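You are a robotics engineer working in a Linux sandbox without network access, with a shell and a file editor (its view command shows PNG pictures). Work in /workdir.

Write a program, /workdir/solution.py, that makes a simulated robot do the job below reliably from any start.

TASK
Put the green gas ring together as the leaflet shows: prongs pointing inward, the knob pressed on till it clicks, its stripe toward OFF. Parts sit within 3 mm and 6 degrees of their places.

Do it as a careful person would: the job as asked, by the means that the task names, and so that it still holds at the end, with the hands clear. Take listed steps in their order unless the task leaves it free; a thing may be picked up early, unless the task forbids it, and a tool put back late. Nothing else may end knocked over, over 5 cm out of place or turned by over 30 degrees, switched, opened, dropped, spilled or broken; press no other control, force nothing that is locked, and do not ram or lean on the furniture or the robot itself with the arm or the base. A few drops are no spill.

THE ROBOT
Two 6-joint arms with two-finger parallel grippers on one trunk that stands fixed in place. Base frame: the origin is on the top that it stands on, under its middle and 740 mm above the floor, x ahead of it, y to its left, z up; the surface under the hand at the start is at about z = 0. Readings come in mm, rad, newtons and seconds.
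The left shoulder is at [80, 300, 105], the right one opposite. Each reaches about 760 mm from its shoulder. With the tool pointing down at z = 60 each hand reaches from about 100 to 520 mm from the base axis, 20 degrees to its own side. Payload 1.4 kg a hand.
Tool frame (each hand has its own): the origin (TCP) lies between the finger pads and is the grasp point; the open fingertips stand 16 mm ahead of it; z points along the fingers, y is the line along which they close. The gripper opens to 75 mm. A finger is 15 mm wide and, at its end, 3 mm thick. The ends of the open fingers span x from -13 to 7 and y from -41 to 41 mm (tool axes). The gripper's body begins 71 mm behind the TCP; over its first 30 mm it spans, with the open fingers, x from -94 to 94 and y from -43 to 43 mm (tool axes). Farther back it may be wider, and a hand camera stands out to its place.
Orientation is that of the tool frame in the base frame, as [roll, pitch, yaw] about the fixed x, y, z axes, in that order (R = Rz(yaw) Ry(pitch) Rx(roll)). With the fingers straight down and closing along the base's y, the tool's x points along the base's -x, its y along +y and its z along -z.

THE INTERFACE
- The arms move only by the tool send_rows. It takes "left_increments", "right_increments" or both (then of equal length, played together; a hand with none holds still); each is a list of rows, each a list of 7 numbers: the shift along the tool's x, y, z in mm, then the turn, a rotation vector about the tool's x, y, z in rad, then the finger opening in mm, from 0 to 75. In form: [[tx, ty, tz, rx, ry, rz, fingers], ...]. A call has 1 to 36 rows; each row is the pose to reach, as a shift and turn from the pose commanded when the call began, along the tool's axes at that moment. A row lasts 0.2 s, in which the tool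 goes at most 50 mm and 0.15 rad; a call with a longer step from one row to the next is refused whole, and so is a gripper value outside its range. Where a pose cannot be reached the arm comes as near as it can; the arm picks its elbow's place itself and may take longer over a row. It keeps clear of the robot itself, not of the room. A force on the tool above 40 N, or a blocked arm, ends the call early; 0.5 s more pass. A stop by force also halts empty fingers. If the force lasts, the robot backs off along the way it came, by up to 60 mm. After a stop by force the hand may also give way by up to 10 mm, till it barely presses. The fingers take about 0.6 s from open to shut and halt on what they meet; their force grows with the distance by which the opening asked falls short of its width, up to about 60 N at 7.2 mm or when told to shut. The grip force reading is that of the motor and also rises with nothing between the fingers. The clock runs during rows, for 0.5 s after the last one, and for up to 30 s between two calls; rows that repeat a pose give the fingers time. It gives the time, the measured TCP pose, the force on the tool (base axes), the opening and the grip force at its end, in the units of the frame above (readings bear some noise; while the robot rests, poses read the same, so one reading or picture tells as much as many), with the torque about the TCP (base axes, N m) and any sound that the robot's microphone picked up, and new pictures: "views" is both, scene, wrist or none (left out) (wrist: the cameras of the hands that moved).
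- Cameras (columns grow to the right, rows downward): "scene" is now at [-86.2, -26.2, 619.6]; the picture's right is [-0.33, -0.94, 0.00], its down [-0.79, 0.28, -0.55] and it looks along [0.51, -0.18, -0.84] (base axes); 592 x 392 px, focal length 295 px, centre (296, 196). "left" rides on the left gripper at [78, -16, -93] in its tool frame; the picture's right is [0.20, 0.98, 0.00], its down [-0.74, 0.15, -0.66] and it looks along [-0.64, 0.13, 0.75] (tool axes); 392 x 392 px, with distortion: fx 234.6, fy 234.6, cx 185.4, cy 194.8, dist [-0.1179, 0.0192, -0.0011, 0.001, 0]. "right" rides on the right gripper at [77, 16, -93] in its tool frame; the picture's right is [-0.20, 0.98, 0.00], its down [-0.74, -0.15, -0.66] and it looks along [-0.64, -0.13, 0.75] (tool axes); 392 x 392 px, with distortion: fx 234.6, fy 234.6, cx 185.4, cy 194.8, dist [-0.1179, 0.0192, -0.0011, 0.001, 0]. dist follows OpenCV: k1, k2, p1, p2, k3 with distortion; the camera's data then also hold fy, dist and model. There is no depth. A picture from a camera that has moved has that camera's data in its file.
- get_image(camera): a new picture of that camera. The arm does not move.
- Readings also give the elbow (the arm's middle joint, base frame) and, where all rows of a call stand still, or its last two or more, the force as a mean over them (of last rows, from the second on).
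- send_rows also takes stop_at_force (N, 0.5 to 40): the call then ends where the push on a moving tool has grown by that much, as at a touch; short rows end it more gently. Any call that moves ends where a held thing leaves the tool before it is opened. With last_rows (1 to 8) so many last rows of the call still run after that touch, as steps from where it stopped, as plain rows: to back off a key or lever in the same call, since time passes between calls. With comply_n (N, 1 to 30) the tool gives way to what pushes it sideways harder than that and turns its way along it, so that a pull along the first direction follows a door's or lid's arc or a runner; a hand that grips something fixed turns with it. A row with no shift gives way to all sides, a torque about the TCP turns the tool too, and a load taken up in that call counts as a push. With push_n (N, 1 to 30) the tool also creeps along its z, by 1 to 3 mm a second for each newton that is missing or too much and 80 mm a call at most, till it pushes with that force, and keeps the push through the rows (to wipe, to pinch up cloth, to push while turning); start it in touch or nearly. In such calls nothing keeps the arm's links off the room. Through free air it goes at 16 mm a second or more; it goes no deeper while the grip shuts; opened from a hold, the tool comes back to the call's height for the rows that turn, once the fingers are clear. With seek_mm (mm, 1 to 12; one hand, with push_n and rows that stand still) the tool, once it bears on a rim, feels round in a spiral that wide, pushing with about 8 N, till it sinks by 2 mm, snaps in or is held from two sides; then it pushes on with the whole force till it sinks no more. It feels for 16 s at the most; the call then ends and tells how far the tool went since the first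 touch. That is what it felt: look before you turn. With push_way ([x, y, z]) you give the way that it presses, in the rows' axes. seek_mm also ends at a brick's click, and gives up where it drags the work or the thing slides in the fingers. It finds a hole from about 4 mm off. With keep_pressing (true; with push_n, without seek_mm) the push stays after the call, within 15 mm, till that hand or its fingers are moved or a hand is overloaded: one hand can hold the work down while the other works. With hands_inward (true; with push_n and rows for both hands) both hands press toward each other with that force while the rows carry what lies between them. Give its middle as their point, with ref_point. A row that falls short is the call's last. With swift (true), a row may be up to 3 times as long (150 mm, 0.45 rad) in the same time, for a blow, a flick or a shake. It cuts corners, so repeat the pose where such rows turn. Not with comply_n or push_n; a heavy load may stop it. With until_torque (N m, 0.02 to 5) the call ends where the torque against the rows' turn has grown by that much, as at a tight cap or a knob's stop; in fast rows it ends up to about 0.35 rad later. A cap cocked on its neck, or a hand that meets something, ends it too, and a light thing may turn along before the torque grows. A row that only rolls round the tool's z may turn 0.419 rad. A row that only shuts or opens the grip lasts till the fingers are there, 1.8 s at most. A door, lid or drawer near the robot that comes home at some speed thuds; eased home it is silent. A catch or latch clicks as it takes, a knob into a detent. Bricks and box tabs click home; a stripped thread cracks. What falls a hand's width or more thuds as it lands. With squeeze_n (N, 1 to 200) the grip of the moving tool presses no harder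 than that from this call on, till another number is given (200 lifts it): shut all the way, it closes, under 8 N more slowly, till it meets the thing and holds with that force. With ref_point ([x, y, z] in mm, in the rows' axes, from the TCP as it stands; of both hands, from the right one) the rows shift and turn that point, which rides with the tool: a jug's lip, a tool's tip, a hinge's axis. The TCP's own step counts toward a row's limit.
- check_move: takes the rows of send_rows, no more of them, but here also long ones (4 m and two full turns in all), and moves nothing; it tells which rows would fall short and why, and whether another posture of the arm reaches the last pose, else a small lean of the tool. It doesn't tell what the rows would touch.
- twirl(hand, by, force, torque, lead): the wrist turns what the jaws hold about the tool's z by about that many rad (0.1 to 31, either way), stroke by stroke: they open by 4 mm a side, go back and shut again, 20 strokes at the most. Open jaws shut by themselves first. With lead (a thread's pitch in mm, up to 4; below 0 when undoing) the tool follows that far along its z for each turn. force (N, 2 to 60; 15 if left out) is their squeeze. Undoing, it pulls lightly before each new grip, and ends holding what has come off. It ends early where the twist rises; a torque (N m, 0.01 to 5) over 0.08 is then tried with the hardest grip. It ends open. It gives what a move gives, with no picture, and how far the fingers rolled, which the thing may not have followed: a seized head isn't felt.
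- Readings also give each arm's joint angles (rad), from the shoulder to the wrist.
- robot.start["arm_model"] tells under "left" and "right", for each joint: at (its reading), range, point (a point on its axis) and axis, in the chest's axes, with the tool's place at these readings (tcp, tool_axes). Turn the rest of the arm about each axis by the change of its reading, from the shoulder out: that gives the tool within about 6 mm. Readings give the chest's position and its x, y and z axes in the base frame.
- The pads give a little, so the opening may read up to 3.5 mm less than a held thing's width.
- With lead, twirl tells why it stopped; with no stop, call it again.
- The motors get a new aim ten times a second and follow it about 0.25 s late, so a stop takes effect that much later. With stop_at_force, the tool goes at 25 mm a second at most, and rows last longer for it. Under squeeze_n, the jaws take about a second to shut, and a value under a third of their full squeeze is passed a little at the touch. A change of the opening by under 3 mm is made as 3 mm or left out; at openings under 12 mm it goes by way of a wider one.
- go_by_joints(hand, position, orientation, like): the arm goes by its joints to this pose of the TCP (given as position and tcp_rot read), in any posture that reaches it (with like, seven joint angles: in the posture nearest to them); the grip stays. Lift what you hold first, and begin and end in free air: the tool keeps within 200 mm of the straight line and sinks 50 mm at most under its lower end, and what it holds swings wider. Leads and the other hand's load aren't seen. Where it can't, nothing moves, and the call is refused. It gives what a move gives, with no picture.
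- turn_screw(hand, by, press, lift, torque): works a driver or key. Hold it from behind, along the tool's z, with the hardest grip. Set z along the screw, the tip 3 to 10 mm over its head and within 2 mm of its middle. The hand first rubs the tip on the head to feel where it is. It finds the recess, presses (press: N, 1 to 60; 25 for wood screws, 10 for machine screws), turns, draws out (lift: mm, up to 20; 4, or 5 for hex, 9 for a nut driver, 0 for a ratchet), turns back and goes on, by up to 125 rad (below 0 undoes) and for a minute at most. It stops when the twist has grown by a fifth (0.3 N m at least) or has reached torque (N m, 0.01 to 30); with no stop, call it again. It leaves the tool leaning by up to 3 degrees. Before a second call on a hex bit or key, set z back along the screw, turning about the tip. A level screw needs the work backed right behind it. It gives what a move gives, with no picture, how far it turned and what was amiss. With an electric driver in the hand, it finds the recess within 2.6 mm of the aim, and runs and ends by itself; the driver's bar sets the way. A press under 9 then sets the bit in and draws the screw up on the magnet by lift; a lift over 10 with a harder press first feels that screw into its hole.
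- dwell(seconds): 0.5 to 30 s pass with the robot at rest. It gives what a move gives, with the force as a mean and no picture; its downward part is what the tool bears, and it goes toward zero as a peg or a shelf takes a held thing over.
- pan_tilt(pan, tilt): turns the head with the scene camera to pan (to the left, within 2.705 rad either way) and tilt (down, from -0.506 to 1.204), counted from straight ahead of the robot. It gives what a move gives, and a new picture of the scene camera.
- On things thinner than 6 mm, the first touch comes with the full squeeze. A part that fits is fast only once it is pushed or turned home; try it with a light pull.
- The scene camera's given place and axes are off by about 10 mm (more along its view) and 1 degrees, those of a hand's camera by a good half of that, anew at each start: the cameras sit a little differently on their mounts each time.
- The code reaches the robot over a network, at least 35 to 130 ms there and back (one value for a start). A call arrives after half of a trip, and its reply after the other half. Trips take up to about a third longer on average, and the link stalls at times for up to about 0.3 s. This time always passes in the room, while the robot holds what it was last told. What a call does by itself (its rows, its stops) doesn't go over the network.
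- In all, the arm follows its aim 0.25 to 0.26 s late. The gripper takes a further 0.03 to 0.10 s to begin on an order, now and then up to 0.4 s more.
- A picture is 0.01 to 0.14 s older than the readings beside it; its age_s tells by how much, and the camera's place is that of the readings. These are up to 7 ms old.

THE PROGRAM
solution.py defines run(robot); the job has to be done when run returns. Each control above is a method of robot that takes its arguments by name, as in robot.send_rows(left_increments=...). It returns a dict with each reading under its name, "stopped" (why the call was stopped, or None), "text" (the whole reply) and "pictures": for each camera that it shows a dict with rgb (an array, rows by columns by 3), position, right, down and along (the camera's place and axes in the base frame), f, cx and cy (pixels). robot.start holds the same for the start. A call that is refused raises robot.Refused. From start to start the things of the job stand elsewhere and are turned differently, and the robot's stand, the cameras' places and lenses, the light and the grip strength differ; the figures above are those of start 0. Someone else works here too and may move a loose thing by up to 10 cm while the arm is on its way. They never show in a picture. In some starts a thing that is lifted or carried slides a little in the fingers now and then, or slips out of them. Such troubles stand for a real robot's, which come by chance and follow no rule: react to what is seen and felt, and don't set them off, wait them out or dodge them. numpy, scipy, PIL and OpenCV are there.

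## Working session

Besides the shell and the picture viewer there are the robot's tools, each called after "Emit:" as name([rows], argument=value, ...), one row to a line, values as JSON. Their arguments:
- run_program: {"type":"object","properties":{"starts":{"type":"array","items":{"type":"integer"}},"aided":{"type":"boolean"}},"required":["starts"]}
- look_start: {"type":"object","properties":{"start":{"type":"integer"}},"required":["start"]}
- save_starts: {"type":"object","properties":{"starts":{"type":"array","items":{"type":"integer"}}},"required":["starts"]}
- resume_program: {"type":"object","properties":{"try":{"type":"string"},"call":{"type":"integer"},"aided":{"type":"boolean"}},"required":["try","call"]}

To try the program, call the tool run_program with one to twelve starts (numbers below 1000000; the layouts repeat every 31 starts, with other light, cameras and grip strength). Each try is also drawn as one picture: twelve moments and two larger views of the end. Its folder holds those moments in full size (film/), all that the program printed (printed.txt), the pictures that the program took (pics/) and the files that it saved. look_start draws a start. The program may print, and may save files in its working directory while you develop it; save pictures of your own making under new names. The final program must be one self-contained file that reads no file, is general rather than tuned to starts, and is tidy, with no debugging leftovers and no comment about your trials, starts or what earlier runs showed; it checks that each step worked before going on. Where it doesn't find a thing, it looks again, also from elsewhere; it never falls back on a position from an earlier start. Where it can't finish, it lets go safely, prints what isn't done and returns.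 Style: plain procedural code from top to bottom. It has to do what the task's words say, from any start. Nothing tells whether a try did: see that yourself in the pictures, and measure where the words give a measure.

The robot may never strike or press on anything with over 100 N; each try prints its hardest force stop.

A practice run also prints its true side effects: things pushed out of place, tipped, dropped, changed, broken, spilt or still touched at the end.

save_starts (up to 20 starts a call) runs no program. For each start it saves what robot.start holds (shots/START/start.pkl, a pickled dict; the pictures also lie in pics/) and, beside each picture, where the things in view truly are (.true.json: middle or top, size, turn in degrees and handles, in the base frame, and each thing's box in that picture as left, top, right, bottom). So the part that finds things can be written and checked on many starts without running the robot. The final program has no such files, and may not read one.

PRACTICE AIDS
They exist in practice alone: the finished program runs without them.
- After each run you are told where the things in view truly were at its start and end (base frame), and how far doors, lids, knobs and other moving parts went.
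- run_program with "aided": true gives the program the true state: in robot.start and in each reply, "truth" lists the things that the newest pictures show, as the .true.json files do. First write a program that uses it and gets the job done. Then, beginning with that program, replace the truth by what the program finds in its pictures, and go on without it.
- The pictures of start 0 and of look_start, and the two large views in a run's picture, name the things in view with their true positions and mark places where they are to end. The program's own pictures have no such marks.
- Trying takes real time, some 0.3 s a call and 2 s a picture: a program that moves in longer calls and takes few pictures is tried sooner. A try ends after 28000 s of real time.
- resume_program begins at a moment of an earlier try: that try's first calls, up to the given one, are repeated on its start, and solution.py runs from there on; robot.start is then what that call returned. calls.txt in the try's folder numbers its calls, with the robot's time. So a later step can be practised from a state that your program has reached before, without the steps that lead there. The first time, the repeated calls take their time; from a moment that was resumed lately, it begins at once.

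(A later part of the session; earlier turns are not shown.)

```bash
cd /workdir; wc -l src/*.py; ls dev | head -100; cat dev/q20.py; cat dev/hook.py; cat dev/t5.py; cat dev/t7.py
```

```text
    90 src/a_geo.py
    56 src/b_arm.py
    68 src/c_mesh.py
    90 src/d_shapes.py
   237 src/e_fit.py
   103 src/f_belief.py
    97 src/g_room.py
   240 src/h_move.py
   251 src/j_plan.py
    91 src/k_a_prong.py
   367 src/k_hand.py
   376 src/l_find.py
   174 src/m_run.py
  2240 total
build.py
cal1.py
cal2.py
data.py
de1.py
de2.py
de3.py
de4.py
de5.py
de6.py
e1.py
e2.py
e26.py
e27.py
e28.py
e29.py
e3.py
e4.py
e40.py
e5.py
e6.py
ed.py
fi0.py
fi1.py
h1.py
h2.py
h2_0.pkl
h2_1.pkl
h3.py
h4.py
h5.py
h6.py
h7.py
held.pkl
hook.py
k1.py
k2.py
k3.py
k4.py
k5.py
k6.py
kn.pkl
kn1.py
kn2.py
kn3.py
kn4.py
lay.py
lint.py
m2.py
mkh.py
mont.py
o0.txt
o1.txt
pa1.pkl
pa1.py
pa2.py
pl0.pkl
pl1.pkl
pr1.py
pv.py
q1.py
q10.py
q11.py
q12.py
q13.py
q14.py
q15.py
q16.py
q17.py
q18.py
q19.py
q2.py
q20.py
q21.py
q22.py
q23.py
q24.py
q25.py
q26.py
q27.py
q3.py
q4.py
q5.py
q6.py
q7.py
q8.py
q9.py
sc1.py
sc2.py
src_bak3
src_bak4
src_bak5
src_bak6
src_bak7
src_bak8
st1.py
st2.py
st3.py
sum.py
sum.sh
from v0 import *
from lay import layout
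import sys
def setup(s,rng=None,noise=0):
    L=layout(s);begin_belief();begin_room();things.clear();now.clear();now.update({'last place':{},'amiss':set(),'failed grips':[],'held':{},'caution':1.0})
    things.update({name: dict(pose=slot, on="rack") for name, slot in zip(PRONGS, SLOTS)})
    for n,T in L.items():
        if n!='leaflet':note(n,pose(np.r_[rng.normal(0,noise,2),0])@T if noise else T)
    room['frame']=L['stove'];note_leaflet(L.get('leaflet',L['stove']@pose([170,0,0])),8);widen_fence()
    return L
if __name__=='__main__':
  for s in range(int(sys.argv[1]),31,2):
    setup(s);txt=[];t0=time.time()
    for n in ORDER:
        if n not in things:txt.append(n+'?');continue
        t=''
        for it in range(5):
            if n in PRONGS and sum(map(seated,PRONGS))>int(n[-1]):break
            if n not in PRONGS and seated(n):break
            try:m,site,lg=plan_prong() if n in PRONGS else plan_part(n)
            except Setback:
                t+='FAIL'
                if n not in PRONGS:note(n,kind_of(n)['seats'][0],'stove')
                break
            g=lg[0]['grip'];t+='%s%+d(%.0f)'%(lg[0]['hand'][0],round(-np.arcsin(g['pose'][2,0])/DEG),lg[0]['cost']-5);note(m,site['pose'],site['on'])
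        txt.append(n[0]+':'+t)
    print(s,' '.join(txt),'%.0fs'%(time.time()-t0),flush=True)
import pickle,time,copy
np.set_printoptions(precision=2, suppress=True, linewidth=200)
SHAPES={};LOG=[];SHOTS=[];TXT=open('trace.txt','w')
def trace(*a):
    def f(x):
        if isinstance(x,np.ndarray) and x.shape==(6,):return str(x/[1,1,1,DEG,DEG,DEG])
        if isinstance(x,list) and x and isinstance(x[0],str):return ' | '.join(l for l in x if not l.startswith(('left_','right_','chest','head pan','time_s','truth')) and 'picture' not in l)[:400]
        if isinstance(x,(float,np.floating)):return '%.2f'%x
        return str(x)
    if a[0]=='SETBACK':LOG.append(copy.deepcopy(dict(why=str(a[1]),things=things,obstacles=obstacles,belief=belief,room=room,now={k:v for k,v in now.items() if k!='robot'})))
    print('%.0f #%d'%(now['reading']['time_s'],len(SHOTS)-1),*map(f,a),file=TXT,flush=True)
_snap=snap
def snap(hand):
    s=_snap(hand);s['n']=len(SHOTS);h=now['held'].get(hand)
    SHOTS.append(dict(shot={k:v for k,v in s.items()},fits=[],truth=TRUTH[0],tool=tool(hand),held=h and dict(name=h['name'],pose=h['pose']),t=now['reading']['time_s']))
    if h and TRUTH[0]:
        c=apply(tool(hand)@h['pose'],sum(bounds(h['shape']))/2)
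        ts=[t for t in TRUTH[0] if h['name'].split()[0] in t['name'].replace('gas ring','')]
        if ts:
            t=min(ts,key=lambda t:norm(c-t['centre']));trace('   true',apply(inv(tool(hand)),t['centre']).round(1),(t['centre']-c).round(1),t.get('tilt'),t.get('yaw'),reading(hand,'gripper_width'))
    return s
TRUTH=[None];T0=time.time();CAP=2300;MAXSET=7
class Abort(Exception):pass
class Spy:
    def __init__(s,r):s.r=r;s.Refused=r.Refused;s.start=r.start;TRUTH[0]=r.start.get('truth')
    def __getattr__(s,k):
        def f(**kw):
            if time.time()-T0>CAP or now.get('setbacks',0)>=MAXSET:raise Abort()
            x=getattr(s.r,k)(**kw)
            if x.get('truth'):TRUTH[0]=x['truth']
            if 'reading' in now and any(w in x['text'] for w in ('sound','heard','click','thud')):trace('SOUND',k,x['text'].split('\n'),[q for q in x if not q.startswith(('left','right'))])
            return x
        return f
_locate=locate
def locate(shot,shape,guess,cov,blockers=(),**k):
    f=_locate(shot,shape,guess,cov,blockers,**k)
    if 'camera' in shot and 'tries' in k:return f
    if 'n' in shot:SHOTS[shot['n']]['fits'].append(dict(shape=SHAPES.setdefault((len(shape['edges']),float(shape['edges'][:,:3].sum())),shape),free=np.packbits(shot['free']),guess=guess,cov=cov,blockers=[b.astype(np.float32) for b in blockers],fit=f,C=camera_of(shot) if 'hand' in shot else None))
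    trace('   fit',len(shape['edges']),*(('None',) if f is None else (f['share'],f['merit'],int(f['amount']),twist_to(guess,f['pose']))))
    return f
def dump(): pickle.dump(dict(log=LOG,shots=SHOTS),open('log.pkl','wb'))
_take_aim=take_aim
def take_aim(hand):
    r=now['reading']
    if r.get('stopped') or 'out of reach' in r['text']:trace('STOP',r.get('stopped'),r['text'].split('\n'))
    _take_aim(hand)
_in_reach=in_reach
def in_reach(hand,aims):
    ok=_in_reach(hand,aims)
    if not ok:trace('  no reach',hand,inverse(hand,aims[-1]).round(2).tolist(),len(aims),now['why'][:200])
    return ok
_run=run
_survey=survey
def survey():
    S=_survey()
    for s in S[:6]:s['n']=len(SHOTS);SHOTS.append(dict(shot=dict(s),fits=[],t=now['reading']['time_s']))
    return S
_find=find
def find(name):
    trace('FIND',name);_find(name);trace('FOUND',name,where(name)[:2,3].round(),round(yaw_of(where(name))/DEG))
_find_stove=find_stove
def find_stove():
    trace('FIND stove');_find_stove();trace('FOUND stove',' '.join('%s %.0f,%.0f'%(n[:2],*where(n)[:2,3]) for n in things if not things[n]['on']))
def run(robot):
    global T0
    T0=time.time()
    try:_run(Spy(robot))
    except Abort:print('aborted',round(time.time()-T0))
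    finally:
        trace('real',round(time.time()-T0),'cpu',round(time.process_time()))
        LOG.append(copy.deepcopy(dict(why='end',things=things,obstacles=obstacles,belief=belief,room=room,now={k:v for k,v in now.items() if k!='robot'})));dump()
CAP=540;MAXSET=3
ORDER[:]=PRONGS
_begin=begin
def begin(robot):
    _begin(robot);now['lost']-={'leaflet',*LOOKS}
def see_held(shot, base=None):
    return np.eye(4)
def plan_prong():
    best=None
    for name in [n for n in PRONGS if n in obstacles]:
        o=all_stances(name,things[name]);L=legs(name,o,o)
        L=sorted(L,key=lambda l:l['cost']-4*(20<abs(np.arcsin(l['grip']['pose'][2,0])/DEG)<30))
        if L and (best is None or L[0]['cost']<best[2][0]['cost']):best=name,things[name],L
    return best
def put(hand, site):
    held=now['held'][hand];trace('T',tool(hand)[:3,2].round(2),tool(hand)[:3,0].round(2))
    try:
        slide(hand,30*UP,8)
    except Setback:pass
    d=unit((foot(hand)-tool(hand)[:3,3])*[1,1,0])*40
    for k in range(9):
        slide(hand,d,5);slide(hand,-d,5);snap(hand)
    now['held'].pop(hand)
    for _ in range(1):
        try:slide(hand,d*2.5,8);set_fingers(hand,30)
        except Setback:pass
    snap(hand);trace('DROP',[t for t in TRUTH[0] if 'prong' in t['name']])
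    things[held['name']]=dict(pose=np.eye(4),on='stove')
def final_check():return True
def loaded(base, but=None):
    return joined([BASES[base]] + [moved(shape_of(n), t["pose"]) for n, t in things.items() if t["on"] == base and n != but and n in obstacles],mix=BASES[base]["mix"])
def note(name, T, on=None):
    things[name] = dict(pose=T, on=on)
    now["last place"][name] = where(name)[:3, 3] * [1, 1, 0]
    for each in [name] + [n for n in things if things[n]["on"] == name and name!='stove']:
        low, high = bounds(shape_of(each))
        pad = [0, 5, 0] if each.startswith("prong") else 0
        obstacles[each] = box(where(each), low - pad, high + pad)
```

```bash
cd /workdir; cat src/a_geo.py src/b_arm.py src/c_mesh.py src/d_shapes.py
```

```text
from contextlib import suppress
from functools import cache
from itertools import islice, product

import cv2
import numpy as np
from scipy.ndimage import gaussian_filter, map_coordinates, maximum_filter
from scipy.sparse.csgraph import dijkstra
from scipy.spatial.transform import Rotation

# ---------------------------------------------------------------------------
# Poses: 4 x 4 matrices, mm and rad
# ---------------------------------------------------------------------------

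DEG = np.pi / 180
UP = np.array([0.0, 0.0, 1.0])


def rot(vector):
    return cv2.Rodrigues(np.array(vector, float))[0]


def rot_vector(R):
    return Rotation.from_matrix(R[:3, :3]).as_rotvec()


def pose(p=(0, 0, 0), R=np.eye(3)):
    T = np.eye(4)
    T[:3, :3], T[:3, 3] = R, p
    return T


def rx(a):
    return rot([a, 0, 0])


def ry(a):
    return rot([0, a, 0])


def rz(a):
    return rot([0, 0, a])


def inv(T):
    return pose(-T[:3, :3].T @ T[:3, 3], T[:3, :3].T)


def apply(T, points):
    return np.asarray(points, float) @ T[:3, :3].T + T[:3, 3]


def nudge(T, twist):
    """T shifted and turned along its own axes."""
    return T @ pose(twist[:3], rot(twist[3:]))


def twist_to(A, B):
    """The twist for which nudge(A, twist) is B."""
    D = inv(A) @ B
    return np.r_[D[:3, 3], rot_vector(D)]


def adjoint(T):
    """Turns a twist about T's own frame into one about the frame that T is given in."""
    R = T[:3, :3]
    return np.block([[R, np.cross(T[:3, 3], R.T).T], [np.zeros((3, 3)), R]])


def spread(x, y, z, about_x, about_y, about_z):
    """A covariance from standard deviations in mm and degrees."""
    return np.diag(np.array([x, y, z, about_x * DEG, about_y * DEG, about_z * DEG]) ** 2)


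def yaw_of(T):
    return np.arctan2(T[1, 0], T[0, 0])


def wrap(a):
    return (a + np.pi) % (2 * np.pi) - np.pi


def norm(v):
    return np.linalg.norm(v, axis=-1)


def unit(v):
    return v / (norm(v)[..., None] + 1e-12)


# ---------------------------------------------------------------------------
# The arms
# ---------------------------------------------------------------------------

SIDE = {"left": 1, "right": -1}
UPPER_ARM, FOREARM, ELBOW_BEND, WRIST, HAND, CRANK = 264.0, 252.24, 0.2402, 74.0, 166.2, 44.0
LOWEST = np.array([-2.583, -1.535, 0.33, -1.535, 0.035, -2.059])
HIGHEST = np.array([3.019, 2.059, 3.054, 1.535, 3.106, 2.059])
DOWN = np.diag([-1.0, 1.0, -1.0])


def other(hand):
    return "left" if hand == "right" else "right"


def foot(hand):
    return np.array([60.0, 300.0 * SIDE[hand], 105.0])


def links(hand, q):
    """The shoulder, elbow, wrist and roll joint, and the tool's pose."""
    s = SIDE[hand]
    A = rz(-s * q[0])
    shoulder = foot(hand) + 20 * A[:, 0]
    elbow = shoulder + UPPER_ARM * A @ ry(q[1]) @ UP
    wrist = elbow + FOREARM * A @ ry(q[1] + q[2] - ELBOW_BEND) @ UP
    R = A @ ry(q[1] + q[2] + q[3])
    roller = wrist + WRIST * R[:, 2]
    R = R @ rx(s * (np.pi / 2 - q[4])) @ rz(-s * q[5])
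    return np.array([shoulder, elbow, wrist, roller]), pose(roller + R @ [CRANK, 0, HAND], R)


def forward(hand, q):
    return links(hand, q)[1]


def inverse(hand, T):
    """Joint angles for a tool pose; beyond the arm's length the elbow's angle falls below its range."""
    s = SIDE[hand]
    W = apply(T, [-CRANK, 0, -HAND]) - foot(hand)
    bearing = np.arctan2(W[1], W[0])
    M = rz(-bearing) @ T[:3, :3]
    pitch = np.arctan2(M[0, 2], M[2, 2]) % (2 * np.pi)
    r, z = norm(W[:2]) - 20 - WRIST * np.sin(pitch), W[2] - WRIST * np.cos(pitch)
    c = (r * r + z * z - UPPER_ARM ** 2 - FOREARM ** 2) / (2 * UPPER_ARM * FOREARM)
    bend = np.arccos(np.clip(c, -1, 1))
    shoulder = np.arctan2(r, z) - np.arctan2(FOREARM * np.sin(bend), UPPER_ARM + FOREARM * np.cos(bend))
    return np.array([-s * bearing, shoulder, bend + ELBOW_BEND, pitch - shoulder - bend - ELBOW_BEND,
                     np.pi / 2 + s * np.arcsin(np.clip(M[1, 2], -1, 1)), -s * np.arctan2(M[1, 0], M[1, 1])])


def leeway(q):
    """How far the joints are from their limits, and the arm from its full length."""
    return min((q - LOWEST).min(), (HIGHEST - q).min(), 1.7 * (1 - np.cos((q[2] - ELBOW_BEND) / 2)))


# ---------------------------------------------------------------------------
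# Shapes: triangles that hide things, and points on the edges that show in pictures
# ---------------------------------------------------------------------------

def loft(loops, tones, weights=None, spacing=2.0):
    """Joins closed loops by faces. Seen from outside, each loop runs to the right and the next lies above it.

    tones: how bright each band of faces looks (0 is like the background); weights: how far each loop's edge is trusted.
    """
    V = np.array(loops, float)
    W = np.roll(V, -1, axis=1)
    N = unit(np.cross(W[1:] - V[:-1], V[1:] - W[:-1]))
    weights = np.ones(len(V)) if weights is None else weights
    triangles = np.concatenate([np.stack([V[:-1], W[:-1], W[1:]], 2), np.stack([V[:-1], W[1:], V[1:]], 2)])
    edges = []
    for i in range(len(V)):
        below, above = max(i - 1, 0), min(i, len(N) - 1)
        for j in range(V.shape[1]):
            tone = tones[below] if i else 0
            edges.append((V[i, j], W[i, j], N[above, j], N[below, j], tones[above], tone, weights[i]))
            if i < len(N):
                edges.append((V[i, j], V[i + 1, j], N[i, j - 1], N[i, j], tones[i], tones[i],
                              max(weights[i], weights[i + 1])))
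    rows = []
    for a, b, left, right, left_tone, right_tone, weight in edges:
        length = norm(b - a)
        if length > 1e-6 and weight > 0:
            count = int(np.ceil(length / spacing))
            rows += [np.r_[a + (b - a) * (k + 0.5) / count, (b - a) / length, left, right, left_tone, right_tone,
                           weight * length / count / spacing] for k in range(count)]
    return {"triangles": triangles.reshape(-1, 3, 3), "edges": np.array(rows).reshape(-1, 15)}


def moved(shape, T):
    edges = shape["edges"].copy()
    edges[:, :12] = (edges[:, :12].reshape(-1, 3) @ T[:3, :3].T).reshape(-1, 12)
    edges[:, :3] += T[:3, 3]
    return dict(shape, triangles=apply(T, shape["triangles"]), edges=edges)


def joined(shapes, **more):
    return dict({key: np.concatenate([s[key] for s in shapes]) for key in ("triangles", "edges")}, **more)


def level(outline, z):
    return np.c_[outline, np.full(len(outline), z)]


def circle(radius, z, count=48):
    a = np.arange(count) * 2 * np.pi / count
    return level(radius * np.c_[np.cos(a), np.sin(a)], z)


def oblong(x0, x1, half_width, z, corner=0.01, count=1):
    """A level rectangle with rounded corners."""
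    points = []
    for k, (x, y) in enumerate([(x1 - corner, half_width - corner), (x0 + corner, half_width - corner),
                                (x0 + corner, corner - half_width), (x1 - corner, corner - half_width)]):
        a = (k + np.linspace(0, 1, count + 1)) * np.pi / 2
        points += list(np.c_[x + corner * np.cos(a), y + corner * np.sin(a)])
    return level(np.array(points), z)


def turned(profile, count=48):
    """A round shape from (radius, z, weight of this edge, tone of the face that follows)."""
    return loft([circle(r, z, count) for r, z, _, _ in profile], [p[3] for p in profile], [p[2] for p in profile])


FINGER = [(-62, 7, -72, 26, 4), (-47, 7, -62, 22.6, 3.2), (-11, 7, -28.7, 7.5, 0.85), (16, 7, -5.2, 2.8, 0)]


@cache
def fingers_shape(opening):
    """Each row of FINGER is a section: z, front x, back x, and the outer and inner y from the pad."""
    loops = [[(front, inner, z), (front, outer, z), (back, min(outer, inner + 3), z), (back, inner, z)]
             for z, front, back, outer, inner in FINGER]
    loops = np.array(loops + [[(0, 1.5, 16)] * 4]) + [0, opening / 2, 0]
    return joined([loft(side, [-1] * 4, [0, 0.5, 1, 1, 0]) for side in (loops, loops[:, ::-1] * [1, -1, 1])],
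                  mix=GREY, plain=True)


GREY = (0.33, 0.34, 0.33)
PLATE_TOP, SOCKET_DEPTH, SPINDLE_X, LEAFLET_LEAN = 57.4, 14.1, -112.4, 0.468
SOCKETS = [pose(R=rz(a * DEG)) @ pose([88.3, 0, 0]) for a in (45, -45, 135, -135)]


def stove_shape():
    plate = loft([oblong(-143.1, 103, 103, z, 14.8, 5) for z in (8, PLATE_TOP)] + [level(np.zeros((24, 2)), PLATE_TOP)],
                 [0, 0], [0, 0.5, 0], 4)
    socket = loft([oblong(-15.2, 15.2, 7, PLATE_TOP, 2.5, 2), oblong(-15.2, 15.2, 7, 70.7, 2.5, 2),
                   oblong(-11.7, 11.7, 3.43, 70.7, 0.3, 2), oblong(-11.7, 11.7, 3.43, PLATE_TOP, 0.3, 2)],
                  [0, 0, -1], [0, 0.3, 1, 0])
    collar = turned([(20, PLATE_TOP, 0, 0), (20, 74, 0.3, 0), (12.8, 74, 1, -1), (12.8, PLATE_TOP, 0, 0)])
    boss = turned([(8.3, PLATE_TOP, 0, 0), (8.3, 60.4, 0.5, 0), (0, 60.4, 0, 0)], 24)
    spindle = turned([(2.93, 60.4, 1, -1), (2.93, 68.9, 1, -1), (0, 68.9, 0, 0)], 16)
    return joined([plate, collar, moved(joined([boss, spindle]), pose([SPINDLE_X, 0, 0]))]
                  + [moved(socket, T) for T in SOCKETS], mix=(0.1, 0.3, 0.6))


def dish_shape():
    return joined([turned([(60.3, 0, 0.5, -1), (66, 16.5, 1, -1), (62.5, 19, 0.5, -1), (58.85, 3.2, 0.3, -1),
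                           (20.2, 0.8, 1, -1), (20.2, 0, 1, -1)], 64)], mix=(1, 0, 0))


def head_shape():
    return joined([turned([(12.3, 0, 0.3, 0), (12.3, 14.1, 0, 0), (27, 14.1, 0.5, 0), (27, 25, 1, 0), (18.1, 25, 0.5, 0),
                           (18.1, 31, 0.5, 0), (15.2, 31, 1, -1), (8.8, 20, 0.3, -2), (8.8, 0, 0, 0)])], mix=GREY)


def ring_shape():
    return joined([turned([(27, 0, 1, -1), (27, 13.4, 1, -1), (18.7, 13.4, 1, -1), (18.7, 0, 1, -1)])],
                  mix=(-0.5, -0.5, 1), plain=True)


def cap_shape():
    return joined([turned([(18, 0, 0.3, -1), (18, 6.7, 0, -1), (28.5, 6.7, 1, -1), (28.5, 14.7, 1, -1),
                           (26.2, 17, 1, -1), (0, 17, 0, -1)])], mix=GREY)


def knob_shape():
    """The white stripe lies on the +x half of the fin. Disc and fin have rounded upper edges."""
    rounding = [(1 - np.cos(a), 1 - np.sin(a)) for a in np.linspace(0, np.pi / 2, 4)]
    disc = turned([(16.8, 0, 1, -1)] + [(16.8 - 1.5 * a, 11.2 - 1.5 * b, 1, -1) for a, b in rounding] + [(0, 11.2, 0, -1)], 32)
    sections = [(0, 11.2)] + [(1.8 * a, 26.9 - 1.8 * b) for a, b in rounding]
    fin = loft([oblong(inset - 16.4, 16.4 - inset, 5.2 - inset, z, 1.9 - inset, 3) for inset, z in sections]
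               + [oblong(1.7, 14.7, 1.5, 26.9, 0.01, 3), level(np.tile([8.2, 0], (16, 1)), 26.9)],
               [-1] * 5 + [1], [0, 1, 1, 1, 1, 1.5, 0], 1.5)
    return joined([disc, fin], mix=GREY)


PRONG_OUTLINE = np.array([(-10.8, 0), (10.8, 0), (10.8, 55), (51.1, 63.8), (51.1, 68), (-4.6, 68), (-10.8, 57.8)])


def prong_shape():
    """The leg stands on the origin and the arm points along +x."""
    spine = np.array([(0, 8), (0, 8), (2, 60), (47, 66), (47, 66), (2, 60), (2, 60)])
    plate = loft([level(spine, -2.95), level(PRONG_OUTLINE, -2.95), level(PRONG_OUTLINE, 2.95), level(spine, 2.95)],
                 [-1, -1, -1], [0, 1, 1, 0])
    return joined([moved(plate, pose(R=rx(np.pi / 2)))], mix=(1, 0, 0))


SLOT_PITCH = 40
SLOTS = [pose([0, k * SLOT_PITCH, 10]) for k in (1.5, 0.5, -0.5, -1.5)]


def rack_shape():
    board = loft([oblong(-33.4, 33.4, 77.1, z) for z in (0, 8.8)] + [level(np.zeros((8, 2)), 8.8)], [0, 0], [0.3, 0.5, 0], 3)
    holder = loft([oblong(-16.2, 16.2, 8.6, z, 2.5, 2) for z in (-1.2, 14)]
                  + [oblong(-12, 12, 4, z, 0.3, 2) for z in (14, 0)], [0, 0, -1], [0, 0.2, 0.2, 0])
    return joined([board] + [moved(holder, T) for T in SLOTS], mix=(1, 0, 0))


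def leaflet_shape():
    """The sheet's lower edge lies on the y axis, and the sheet leans toward +x."""
    sheet = loft([oblong(0, 297, 210, 0), oblong(0, 297, 210, 0.5), level(np.tile([150, 0], (8, 1)), 0.5)], [0, 0], [0, 1, 0], 8)
    return joined([moved(sheet, pose(R=ry(LEAFLET_LEAN - np.pi / 2)))], mix=GREY)
```

```bash
cd /workdir; cat src/e_fit.py src/f_belief.py src/g_room.py
```

```text
# ---------------------------------------------------------------------------
# Fitting a shape to a picture
# ---------------------------------------------------------------------------

def project(picture, X):
    """Pixels of points given in the camera's frame."""
    z = np.maximum(X[..., 2], 1.0)
    x, y = X[..., 0] / z, X[..., 1] / z
    if "dist" in picture:
        k1, k2, p1, p2, _ = picture["dist"]
        r2 = np.minimum(x * x + y * y, 2.5)
        k = 1 + k1 * r2 + k2 * r2 * r2
        x, y = x * k + 2 * p1 * x * y + p2 * (r2 + 2 * x * x), y * k + p1 * (r2 + 2 * y * y) + 2 * p2 * x * y
    return np.stack([picture["f"] * x + picture["cx"], picture.get("fy", picture["f"]) * y + picture["cy"]], -1)


def sample(image, uv):
    return cv2.remap(image, uv.astype(np.float32), None, cv2.INTER_LINEAR, borderMode=cv2.BORDER_REPLICATE)


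def hidden(X, triangles):
    """Which points lie behind a triangle; both in the camera's frame."""
    a, b, c = triangles.astype(np.float32).transpose(1, 0, 2)
    n = unit(np.cross(b - a, c - a))
    depth = (n * a).sum(1)
    a, b, c, n, depth = (v[depth < 0] for v in (a, b, c, n, depth))
    X = X.astype(np.float32)
    behind = X @ n.T < depth - 0.25
    for p, q in ((a, b), (b, c), (c, a)):
        behind &= X @ np.cross(p, q).T <= 0
    return behind.any(1)


def in_picture(shot, X):
    """Which points (camera frame) fall on free pixels."""
    height, width = shot["free"].shape
    u, v = np.moveaxis(project(shot, X).round().astype(int), -1, 0)
    inside = (X[..., 2] > 30) & (norm(X[..., :2]) < 1.5 * X[..., 2]) & (u > 2) & (v > 2) & (u < width - 3) & (v < height - 3)
    return inside & shot["free"][v.clip(0, height - 1), u.clip(0, width - 1)]


def visible_edges(shot, shape, T, blockers=(), cropped=True):
    """The edge points of a shape at T (camera frame) that show, with their contrast's sign (0: either)."""
    E = shape["edges"]
    X = apply(T, E[:, :3])
    ray = unit(X) @ T[:3, :3]
    left, right = -(E[:, 6:9] * ray).sum(1), -(E[:, 9:12] * ray).sum(1)
    sharp = (E[:, 6:9] * E[:, 9:12]).sum(1) < 0.85
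    outline = (left > 0) != (right > 0)
    crease = (left > 0) & (right > 0) & (sharp | (E[:, 12] != E[:, 13]))
    sign = np.where(outline & (E[:, 12] == E[:, 13]), np.sign(left) * E[:, 12], E[:, 12] - E[:, 13])
    if shape.get("plain"):
        crease &= sign != 0
    index = np.flatnonzero(outline | crease)
    if cropped:
        index = index[in_picture(shot, X[index])]
    index = index[~hidden(X[index], np.concatenate([apply(T, shape["triangles"]), *blockers]))]
    scale = norm(np.cross(E[index, 3:6], ray[index])) * shot["f"] / norm(X[index])
    return {"index": index, "points": E[index, :3], "along": E[index, 3:6], "sign": np.sign(sign[index]),
            "weight": E[index, 14] * np.minimum(scale, 1.5)}


def widened(mask, pixels):
    return cv2.dilate(mask, cv2.getStructuringElement(cv2.MORPH_ELLIPSE, (2 * pixels + 1,) * 2)) > 0


def covered(shot, shape, T, pixels=3):
    """The pixels on and next to a shape at T (camera frame)."""
    mask = np.zeros(shot["rgb"].shape[:2], np.uint8)
    X = apply(T, shape["triangles"])
    for triangle in project(shot, X[(X[..., 2] > 10).all(1)]).round().astype(np.int32):
        cv2.fillConvexPoly(mask, triangle, 1)
    return widened(mask, pixels)


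def lined(shot, shape, T, blockers):
    """The pixels next to a shape's edges."""
    mask = np.zeros(shot["rgb"].shape[:2], np.uint8)
    u, v = project(shot, apply(T, visible_edges(shot, shape, T, blockers)["points"])).round().astype(int).T
    mask[v, u] = 1
    return widened(mask, 3)


def edge_geometry(shot, edges, T):
    """Pixels of the edge points, the unit vectors to their left, and how the pixels move with a twist of T."""
    X = apply(T, edges["points"])
    uv = project(shot, X)
    by_shift = np.stack([(project(shot, X + 0.01 * T[:3, k]) - uv) / 0.01 for k in range(3)], -1)
    by_turn = np.cross(edges["points"][:, None, :], by_shift)
    along = unit((by_shift @ edges["along"][:, :, None])[..., 0])
    return uv, np.c_[along[:, 1], -along[:, 0]], np.concatenate([by_shift, by_turn], -1)


def brightness(shot, shape, blur):
    key = (shape["mix"], blur)
    if key not in shot:
        grey = shot["rgb"].astype(np.float32) @ np.float32(shape["mix"])
        shot[key] = cv2.GaussianBlur(grey, (0, 0), blur)
    return shot[key]


def match_edges(shot, shape, edges, T, reach):
    """For each edge point: how far to its left the picture's edge lies, how clear that is, and the Jacobian."""
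    uv, normal, J = edge_geometry(shot, edges, T)
    steps = np.arange(-reach - 1.25, reach + 1.3, 0.5)
    across = uv[:, None] + steps[:, None] * normal[:, None]
    aside = 0.8 * normal[:, None, ::-1] * [1, -1]
    grey = brightness(shot, shape, 0.6)
    profile = sum(sample(grey, across + k * aside) for k in (-1, 0, 1)) / 3
    slope = (profile[:, 3:] - profile[:, :-3]) / 1.5
    steps = (steps[3:] + steps[:-3]) / 2
    slope = np.where(edges["sign"][:, None] == 0, np.abs(slope), slope * edges["sign"][:, None])
    before, middle, after = slope[:, :-2], slope[:, 1:-1], slope[:, 2:]
    peak = (middle >= before) & (middle > after) & (middle > 0)
    clear = np.where(peak, middle ** 2 / (middle ** 2 + 16), 0)
    merit = clear * np.abs(middle) ** 0.25 * np.exp(-0.5 * (steps[1:-1] / (0.7 * reach)) ** 2)
    best = np.arange(len(uv)), merit.argmax(1)
    fine = 0.25 * (after[best] - before[best]) / np.maximum(2 * middle[best] - before[best] - after[best], 1e-6)
    return steps[1:-1][best[1]] + np.clip(fine, -0.25, 0.25), clear[best], (normal[:, :, None] * J).sum(1)


def refine(shot, shape, edges, T, guess, prior, reaches):
    """Gauss-Newton on the edges. Gives the pose, the picture's information on it, and the share of edges found."""
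    for reach in reaches:
        offset, clear, J = match_edges(shot, shape, edges, T, reach)
        known, step = twist_to(T, guess), np.zeros(6)
        for _ in range(4):
            miss = offset - J @ step
            agree = clear / (1 + (miss / (0.4 * reach)) ** 2) ** 2
            weighted = J.T * (agree * edges["weight"])
            information = weighted @ J
            step = np.linalg.solve(information + prior, weighted @ offset + prior @ known)
        T = nudge(T, step)
    found = clear * np.exp(-0.5 * (miss / 0.7) ** 2)
    return T, information, found @ edges["weight"] / edges["weight"].sum()


def some_edges(edges, count):
    """That many of the edge points, spread by their weight."""
    total = np.cumsum(edges["weight"])
    index = np.searchsorted(total, (np.arange(count) + 0.5) / count * total[-1])
    return {key: value[index] for key, value in edges.items()}


def agreement(shot, shape, blur, uv, normal, sign):
    """For each row of pixels uv: how well the blurred picture has edges there that run as expected, from -1 to 1."""
    key = (shape["mix"], blur, "slopes")
    if key not in shot:
        grey = brightness(shot, shape, blur)
        slopes = np.dstack([cv2.Sobel(grey, -1, 1, 0), cv2.Sobel(grey, -1, 0, 1)]) / 8
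        shot[key] = slopes / (norm(slopes)[..., None] + 3.5 / blur) * shot["free"][..., None]
    met = cv2.remap(shot[key], uv.astype(np.float32), None, cv2.INTER_LINEAR)
    met = met[..., 0] * normal[:, 0].astype(np.float32) + met[..., 1] * normal[:, 1].astype(np.float32)
    return np.where(sign == 0, met * met, met * np.abs(met) * sign.astype(np.float32)).mean(1)


def likely_twists(shot, shape, edges, T, covariance, count):
    """Tries many poses round T on a blurred picture and gives the best unlike ones."""
    rng, edges = np.random.default_rng(0), some_edges(edges, 240)
    uv, normal, J = edge_geometry(shot, edges, T)
    root = np.linalg.cholesky(covariance)
    _, sizes, modes = np.linalg.svd((normal[:, :, None] * J).sum(1) @ root / np.sqrt(len(uv)), full_matrices=False)
    root = root @ modes.T
    to_pixels = (J @ root).reshape(-1, 6).T

    def score(draws, blur):
        pixels = uv + (draws @ to_pixels).reshape(len(draws), -1, 2)
        return agreement(shot, shape, blur, pixels, normal, edges["sign"]) - 0.002 * (draws ** 2).sum(1)

    draws = rng.normal(size=(int(np.clip(np.prod(1 + 1.5 * sizes), 200, 12000)), 6)) * 1.2 * (sizes > 0.4)
    draws[0] = 0
    for blur, keep, jitter in ((1.8, 60, 1.2), (1.4, 30, 0.7), (1.0, 30, 0.4)):
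        draws = draws[np.argsort(-score(draws, blur))[:keep]]
        trials = draws[:, None] + rng.normal(size=(len(draws), 24, 6)) * np.minimum(jitter / sizes, 0.4)
        trials[:, 0] = draws
        draws = trials[np.arange(len(draws)), score(trials.reshape(-1, 6), blur).reshape(-1, 24).argmax(1)]
    chosen = []
    for draw in draws[np.argsort(-score(draws, 1.0))]:
        if all(norm((draw - taken) * sizes) > 1.2 for taken in chosen):
            chosen.append(draw)
    return [root @ draw for draw in chosen[:count]]


def locate(shot, shape, guess, covariance, blockers=(), tries=5):
    """Finds a shape near a guessed pose (camera frame). None if too little of it would show."""
    shot, edges = dict(shot), visible_edges(shot, shape, guess, blockers)
    if edges["weight"].sum() < 8:
        return None
    prior, best = np.linalg.inv(covariance), None
    for twist in likely_twists(shot, shape, edges, guess, covariance, tries):
        T = nudge(guess, twist)
        for reaches in ((3, 2), (2, 1.5, 1.5)):
            edges = visible_edges(shot, shape, T, blockers)
            if edges["weight"].sum() < 8:
                break
            T, information, share = refine(shot, shape, edges, T, guess, prior, reaches)
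        else:
            off = twist_to(guess, T)
            merit = share - 0.003 * off @ prior @ off
            if best is None or merit > best["merit"]:
                best = {"pose": T, "information": information, "share": share, "merit": merit,
                        "amount": edges["weight"].sum()}
    return best


def grid_round(centre, radius, step):
    line = np.arange(-(radius // step), radius // step + 1) * step
    offsets = np.stack(np.meshgrid(line, line), -1).reshape(-1, 2)
    return level(centre[:2] + offsets[norm(offsets) <= radius], 0)


def scan(shot, shape, centre, radius, yaws, step):
    """Tries a shape all over the table within a radius. Gives (agreement, pose) for the best places, apart from each other."""
    shot, view, size = dict(shot), inv(shot["camera"]), min(np.ptp(shape["triangles"].reshape(-1, 3), axis=0)[:2])
    shape = dict(shape, edges=np.random.default_rng(0).permutation(shape["edges"])[:max(900, len(shape["edges"]) // 3)])
    places = grid_round(centre, radius, step)
    places = places[in_picture(dict(shot, free=np.ones_like(shot["free"])), apply(view, places + 10 * UP))]
    cells = (places[:, :2] // (0.33 * shot["camera"][2, 3])) @ [1, 1000]
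    found = []
    for cell in np.unique(cells):
        members = places[cells == cell]
        middle = members.mean(0)
        shifts = ((members - middle) @ view[:3, :3].T).astype(np.float32)
        blur = max(0.8, round(1.2 * step * shot["f"] / norm(apply(view, middle))) / 2)
        for yaw in yaws:
            T = view @ pose(middle, rz(yaw))
            edges = some_edges(visible_edges(shot, shape, T, cropped=False), 80)
            uv = project(shot, apply(T, edges["points"]).astype(np.float32) + shifts[:, None])
            score = agreement(shot, shape, blur, uv, edge_geometry(shot, edges, T)[1], edges["sign"])
            found += [(score[i], members[i], yaw) for i in np.argsort(-score)[:12]]
    best = []
    for score, place, yaw in sorted(found, key=lambda f: -f[0]):
        if len(best) < 4 and all(norm(place - T[:3, 3]) > 0.45 * size for _, T in best):
            best.append((score, pose(place, rz(yaw))))
    return best


# ---------------------------------------------------------------------------
# What the pictures have taught: one Kalman filter for the joints' offsets, the cameras'
# mounts, and the poses of the stove and of the loose thing that is being looked at
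# ---------------------------------------------------------------------------

OFFSETS = {"left": slice(0, 6), "right": slice(12, 18)}
MOUNT = {"left": slice(6, 12), "right": slice(18, 24)}
SLOT = {"stove": slice(24, 30), "loose": slice(30, 36)}
DRAWN_MOUNT = {hand: pose([77.6, -16 * s, -93.4], rz(-11.71 * DEG * s) @ ry(-41.03 * DEG) @ rz(np.pi / 2))
               for hand, s in SIDE.items()}
PICTURE_NOISE = spread(1.2, 1.0, 1.1, 0.28, 0.28, 0.28)

belief = {}


def begin_belief():
    arm = np.r_[np.array([1.3, 0.5, 0.5, 1.6, 1.6, 3.0]) * DEG, 3.5, 3.5, 7, [0.35 * DEG] * 3]
    belief.update(mean=np.zeros(36), covariance=np.diag(np.r_[arm, arm, np.ones(12)] ** 2))


def on_table(mm, degrees):
    return spread(mm, mm, 0.01, 0.001, 0.001, degrees)


def suppose(slot, T, covariance):
    """Forgets where a thing was and takes it to be about at T."""
    rows, P = SLOT[slot], belief["covariance"]
    belief["mean"][rows], belief[slot] = np.r_[T[:3, 3], 0, 0, 0], T[:3, :3]
    P[rows], P[:, rows] = 0, 0
    P[rows, rows] = covariance


def flat(x, y, yaw=0.0):
    return pose([x, y, 0], rz(yaw))


def place_of(slot, mean=None):
    state = (belief["mean"] if mean is None else mean)[SLOT[slot]]
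    return pose(state[:3], rot(state[3:]) @ belief[slot])


def mount(hand, mean=None):
    return nudge(DRAWN_MOUNT[hand], (belief["mean"] if mean is None else mean)[MOUNT[hand]])


def true_tool(hand, q, mean=None):
    return forward(hand, q + (belief["mean"] if mean is None else mean)[OFFSETS[hand]])


def joints_for(hand, T):
    """The readings at which the tool truly is at T."""
    return inverse(hand, T) - belief["mean"][OFFSETS[hand]]


def camera_of(shot, mean=None):
    return true_tool(shot["hand"], shot["joints"], mean) @ mount(shot["hand"], mean)


def sight(shot, shape, expected, noise, enough):
    """Fits a shape whose pose in the camera's frame is expected(mean), give or take the noise, and learns from it."""
    mean, P = belief["mean"], belief["covariance"]
    guess = expected(mean)
    H = np.array([twist_to(guess, expected(mean + 1e-4 * e)) / 1e-4 for e in np.eye(len(mean))]).T
    C = H @ P @ H.T + noise
    fit = locate(shot, shape, guess, C)
    while fit and fit["share"] < 0.55 and (again := locate(shot, shape, fit["pose"], C / 2, tries=10)):
        if again["share"] < fit["share"] + 0.06:
            break
        fit = again
    if fit is None or fit["merit"] < enough:
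        return None
    belief["mean"] = mean + P @ H.T @ np.linalg.solve(C, twist_to(guess, fit["pose"]))
    gain = fit["information"] @ np.linalg.inv(np.eye(6) + C @ fit["information"])
    P = P - P @ H.T @ gain @ H @ P
    belief["covariance"] = (P + P.T) / 2
    return fit


def sight_fingers(shot):
    return sight(dict(shot, free=above_gripper()), fingers_shape(shot["opening"]),
                 lambda mean: inv(mount(shot["hand"], mean)), spread(0.2, 0.2, 0.2, 0.05, 0.05, 0.05), 0.45)


def sight_standing(shot, slot, shape, enough):
    """Fits a thing that is at rest in the room."""
    def expected(mean):
        return inv(camera_of(shot, mean)) @ place_of(slot, mean)

    A = adjoint(inv(expected(belief["mean"])))
    return sight(shot, shape, expected, A @ PICTURE_NOISE @ A.T, enough)


def above_gripper():
    free = np.ones((392, 392), bool)
    free[292:] = False
    return free


def beside_fingers(shot):
    """The pixels of a hand's picture that the gripper leaves free."""
    return above_gripper() & ~covered(shot, fingers_shape(shot["opening"]), inv(mount(shot["hand"])))


# ---------------------------------------------------------------------------
# What the arms must keep clear of: boxes by name
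# ---------------------------------------------------------------------------

MAST = pose([38, 0, 0], ry(-0.38))

obstacles, room = {}, {}


def box(T, low, high):
    return inv(T @ pose(np.add(low, high) / 2)), np.subtract(high, low) / 2


def bounds(shape):
    corners = shape["triangles"].reshape(-1, 3)
    return corners.min(0), corners.max(0)


def begin_room():
    obstacles.clear()
    room.clear()
    room["kit"] = []
    obstacles["table"] = box(np.eye(4), [-2000, -2000, -100], [2000, 2000, 0])
    obstacles["mast"] = box(MAST, [-100, -45, 60], [15, 45, 700])
    obstacles["mast's foot"] = box(np.eye(4), [-120, -50, 0], [20, 50, 110])
    for hand in SIDE:
        obstacles[hand] = box(flat(*foot(hand)[:2]), [-36, -40, 0], [36, 40, 140])


def leaning_box(T, right, left):
    """A leaflet and its stand, from the pose of its lower edge."""
    return box(T @ pose(R=ry(LEAFLET_LEAN)), [0, right, -50], [130, left, 297])


def fence(frame, back, right, left):
    """Puts up the wall, and keeps the arms high beside the kit, where other things and their leaflets stand."""
    obstacles["wall"] = box(frame, [back + 150, -3000, 0], [back + 900, 3000, 1500])
    for side, edge in (("right side", right), ("left side", left)):
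        s = np.sign(edge)
        for layer, start, height in (("low", 45, 55), ("tall", 150, 140)):
            obstacles[side, layer] = box(frame @ pose([0, edge + s * (start + 500), 0]), [-900, -500, 0], [900, 500, height])
        sheet = leaning_box(frame @ pose([50, s * (max(abs(edge) + 30, 430) + 230), 0]), -230, 230)
        obstacles.pop((side, "leaflet"), None)
        if gaps(np.array([foot(hand) for hand in SIDE]), 150, [sheet])[0] > 0:
            obstacles[side, "leaflet"] = sheet


@cache
def gripper_balls(hand, opening=None):
    """The gripper's body, the camera on its stalk and any fingers but for their tips, as rows of x, y, z and radius."""
    balls = [(x, y, z, 2) for x in np.linspace(-92, 10, 5) for y in np.linspace(-43, 43, 5) for z in (-73, -101)]
    balls += [(85, -18 * SIDE[hand], -103, 22), (45, -12 * SIDE[hand], -130, 20), (-CRANK, 0, -125, 45)]
    for z, front, back, outer, _ in FINGER[:3] if opening is not None else []:
        for s in (-1, 1):
            balls += [(front, s * (opening / 2 + outer), z, 0), ((front + back) / 2, s * (opening + outer) / 2, z, 2),
                      (back, s * (opening / 2 + 3), z, 2)]
    return np.array(balls)


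def tip_balls(opening):
    return np.array([(0, s * (opening / 2 + 1), 12, 5) for s in (-1, 1)])


def shape_balls(shape, T):
    points = apply(T, shape["edges"][::max(1, len(shape["edges"]) // 60), :3])
    return np.c_[points, np.zeros(len(points))]


def gaps(points, radii, boxes):
    """How far the nearest of these balls is from each box."""
    frames, halves = np.array([b[0] for b in boxes]), np.array([b[1] for b in boxes])
    outside = np.abs(points @ frames[:, :3, :3].transpose(0, 2, 1) + frames[:, None, :3, 3]) - halves[:, None]
    return (norm(np.maximum(outside, 0)) + np.minimum(outside.max(2), 0) - radii).min(1)


def arm_gaps(hand, q, balls, boxes):
    """The gaps of the forearm, the wrist and of balls that ride with the tool, at these readings."""
    (_, elbow, wrist, roller), T = links(hand, q + belief["mean"][OFFSETS[hand]])
    points = np.vstack([apply(T, balls[:, :3]), np.linspace(elbow, wrist, 5), roller])
    return gaps(points, np.r_[balls[:, 3], [45] * 6], boxes)


def fold_gap(hand, q, opening):
    """How far the gripper is from where the robot would stop it for its upper arm, the pedestals and the mast."""
    (shoulder, elbow, _, _), T = links(hand, q)
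    balls = np.array([(82, -19 * SIDE[hand], -119, 39), (-43, 0, -156, 54), (-26, 0, -80, 66)]
                     + [(x, s * (opening / 2 + y), z, r) for s in (-1, 1)
                        for x, y, z, r in ((1, 16, -60, 36), (-43, -10, -63, 62), (-1, 1, -6, 35))])
    points, along = apply(T, balls[:, :3]), unit(elbow - shoulder)
    nearest = shoulder + np.clip((points - shoulder) @ along, 0, UPPER_ARM)[:, None] * along
    return min((norm(points - nearest) - balls[:, 3]).min() - 22, gaps(points, balls[:, 3], BODY).min())


BODY = [box(flat(*foot(hand)[:2]), [-x, -y, 0], [x, y, z]) for x, y, z in ((14, 80, 54), (17, 17, 135)) for hand in SIDE]
BODY += [box(np.eye(4), [-20, -20, 0], [20, 20, 63]), box(MAST, [0, -4, 0], [0, 4, 700])]
```

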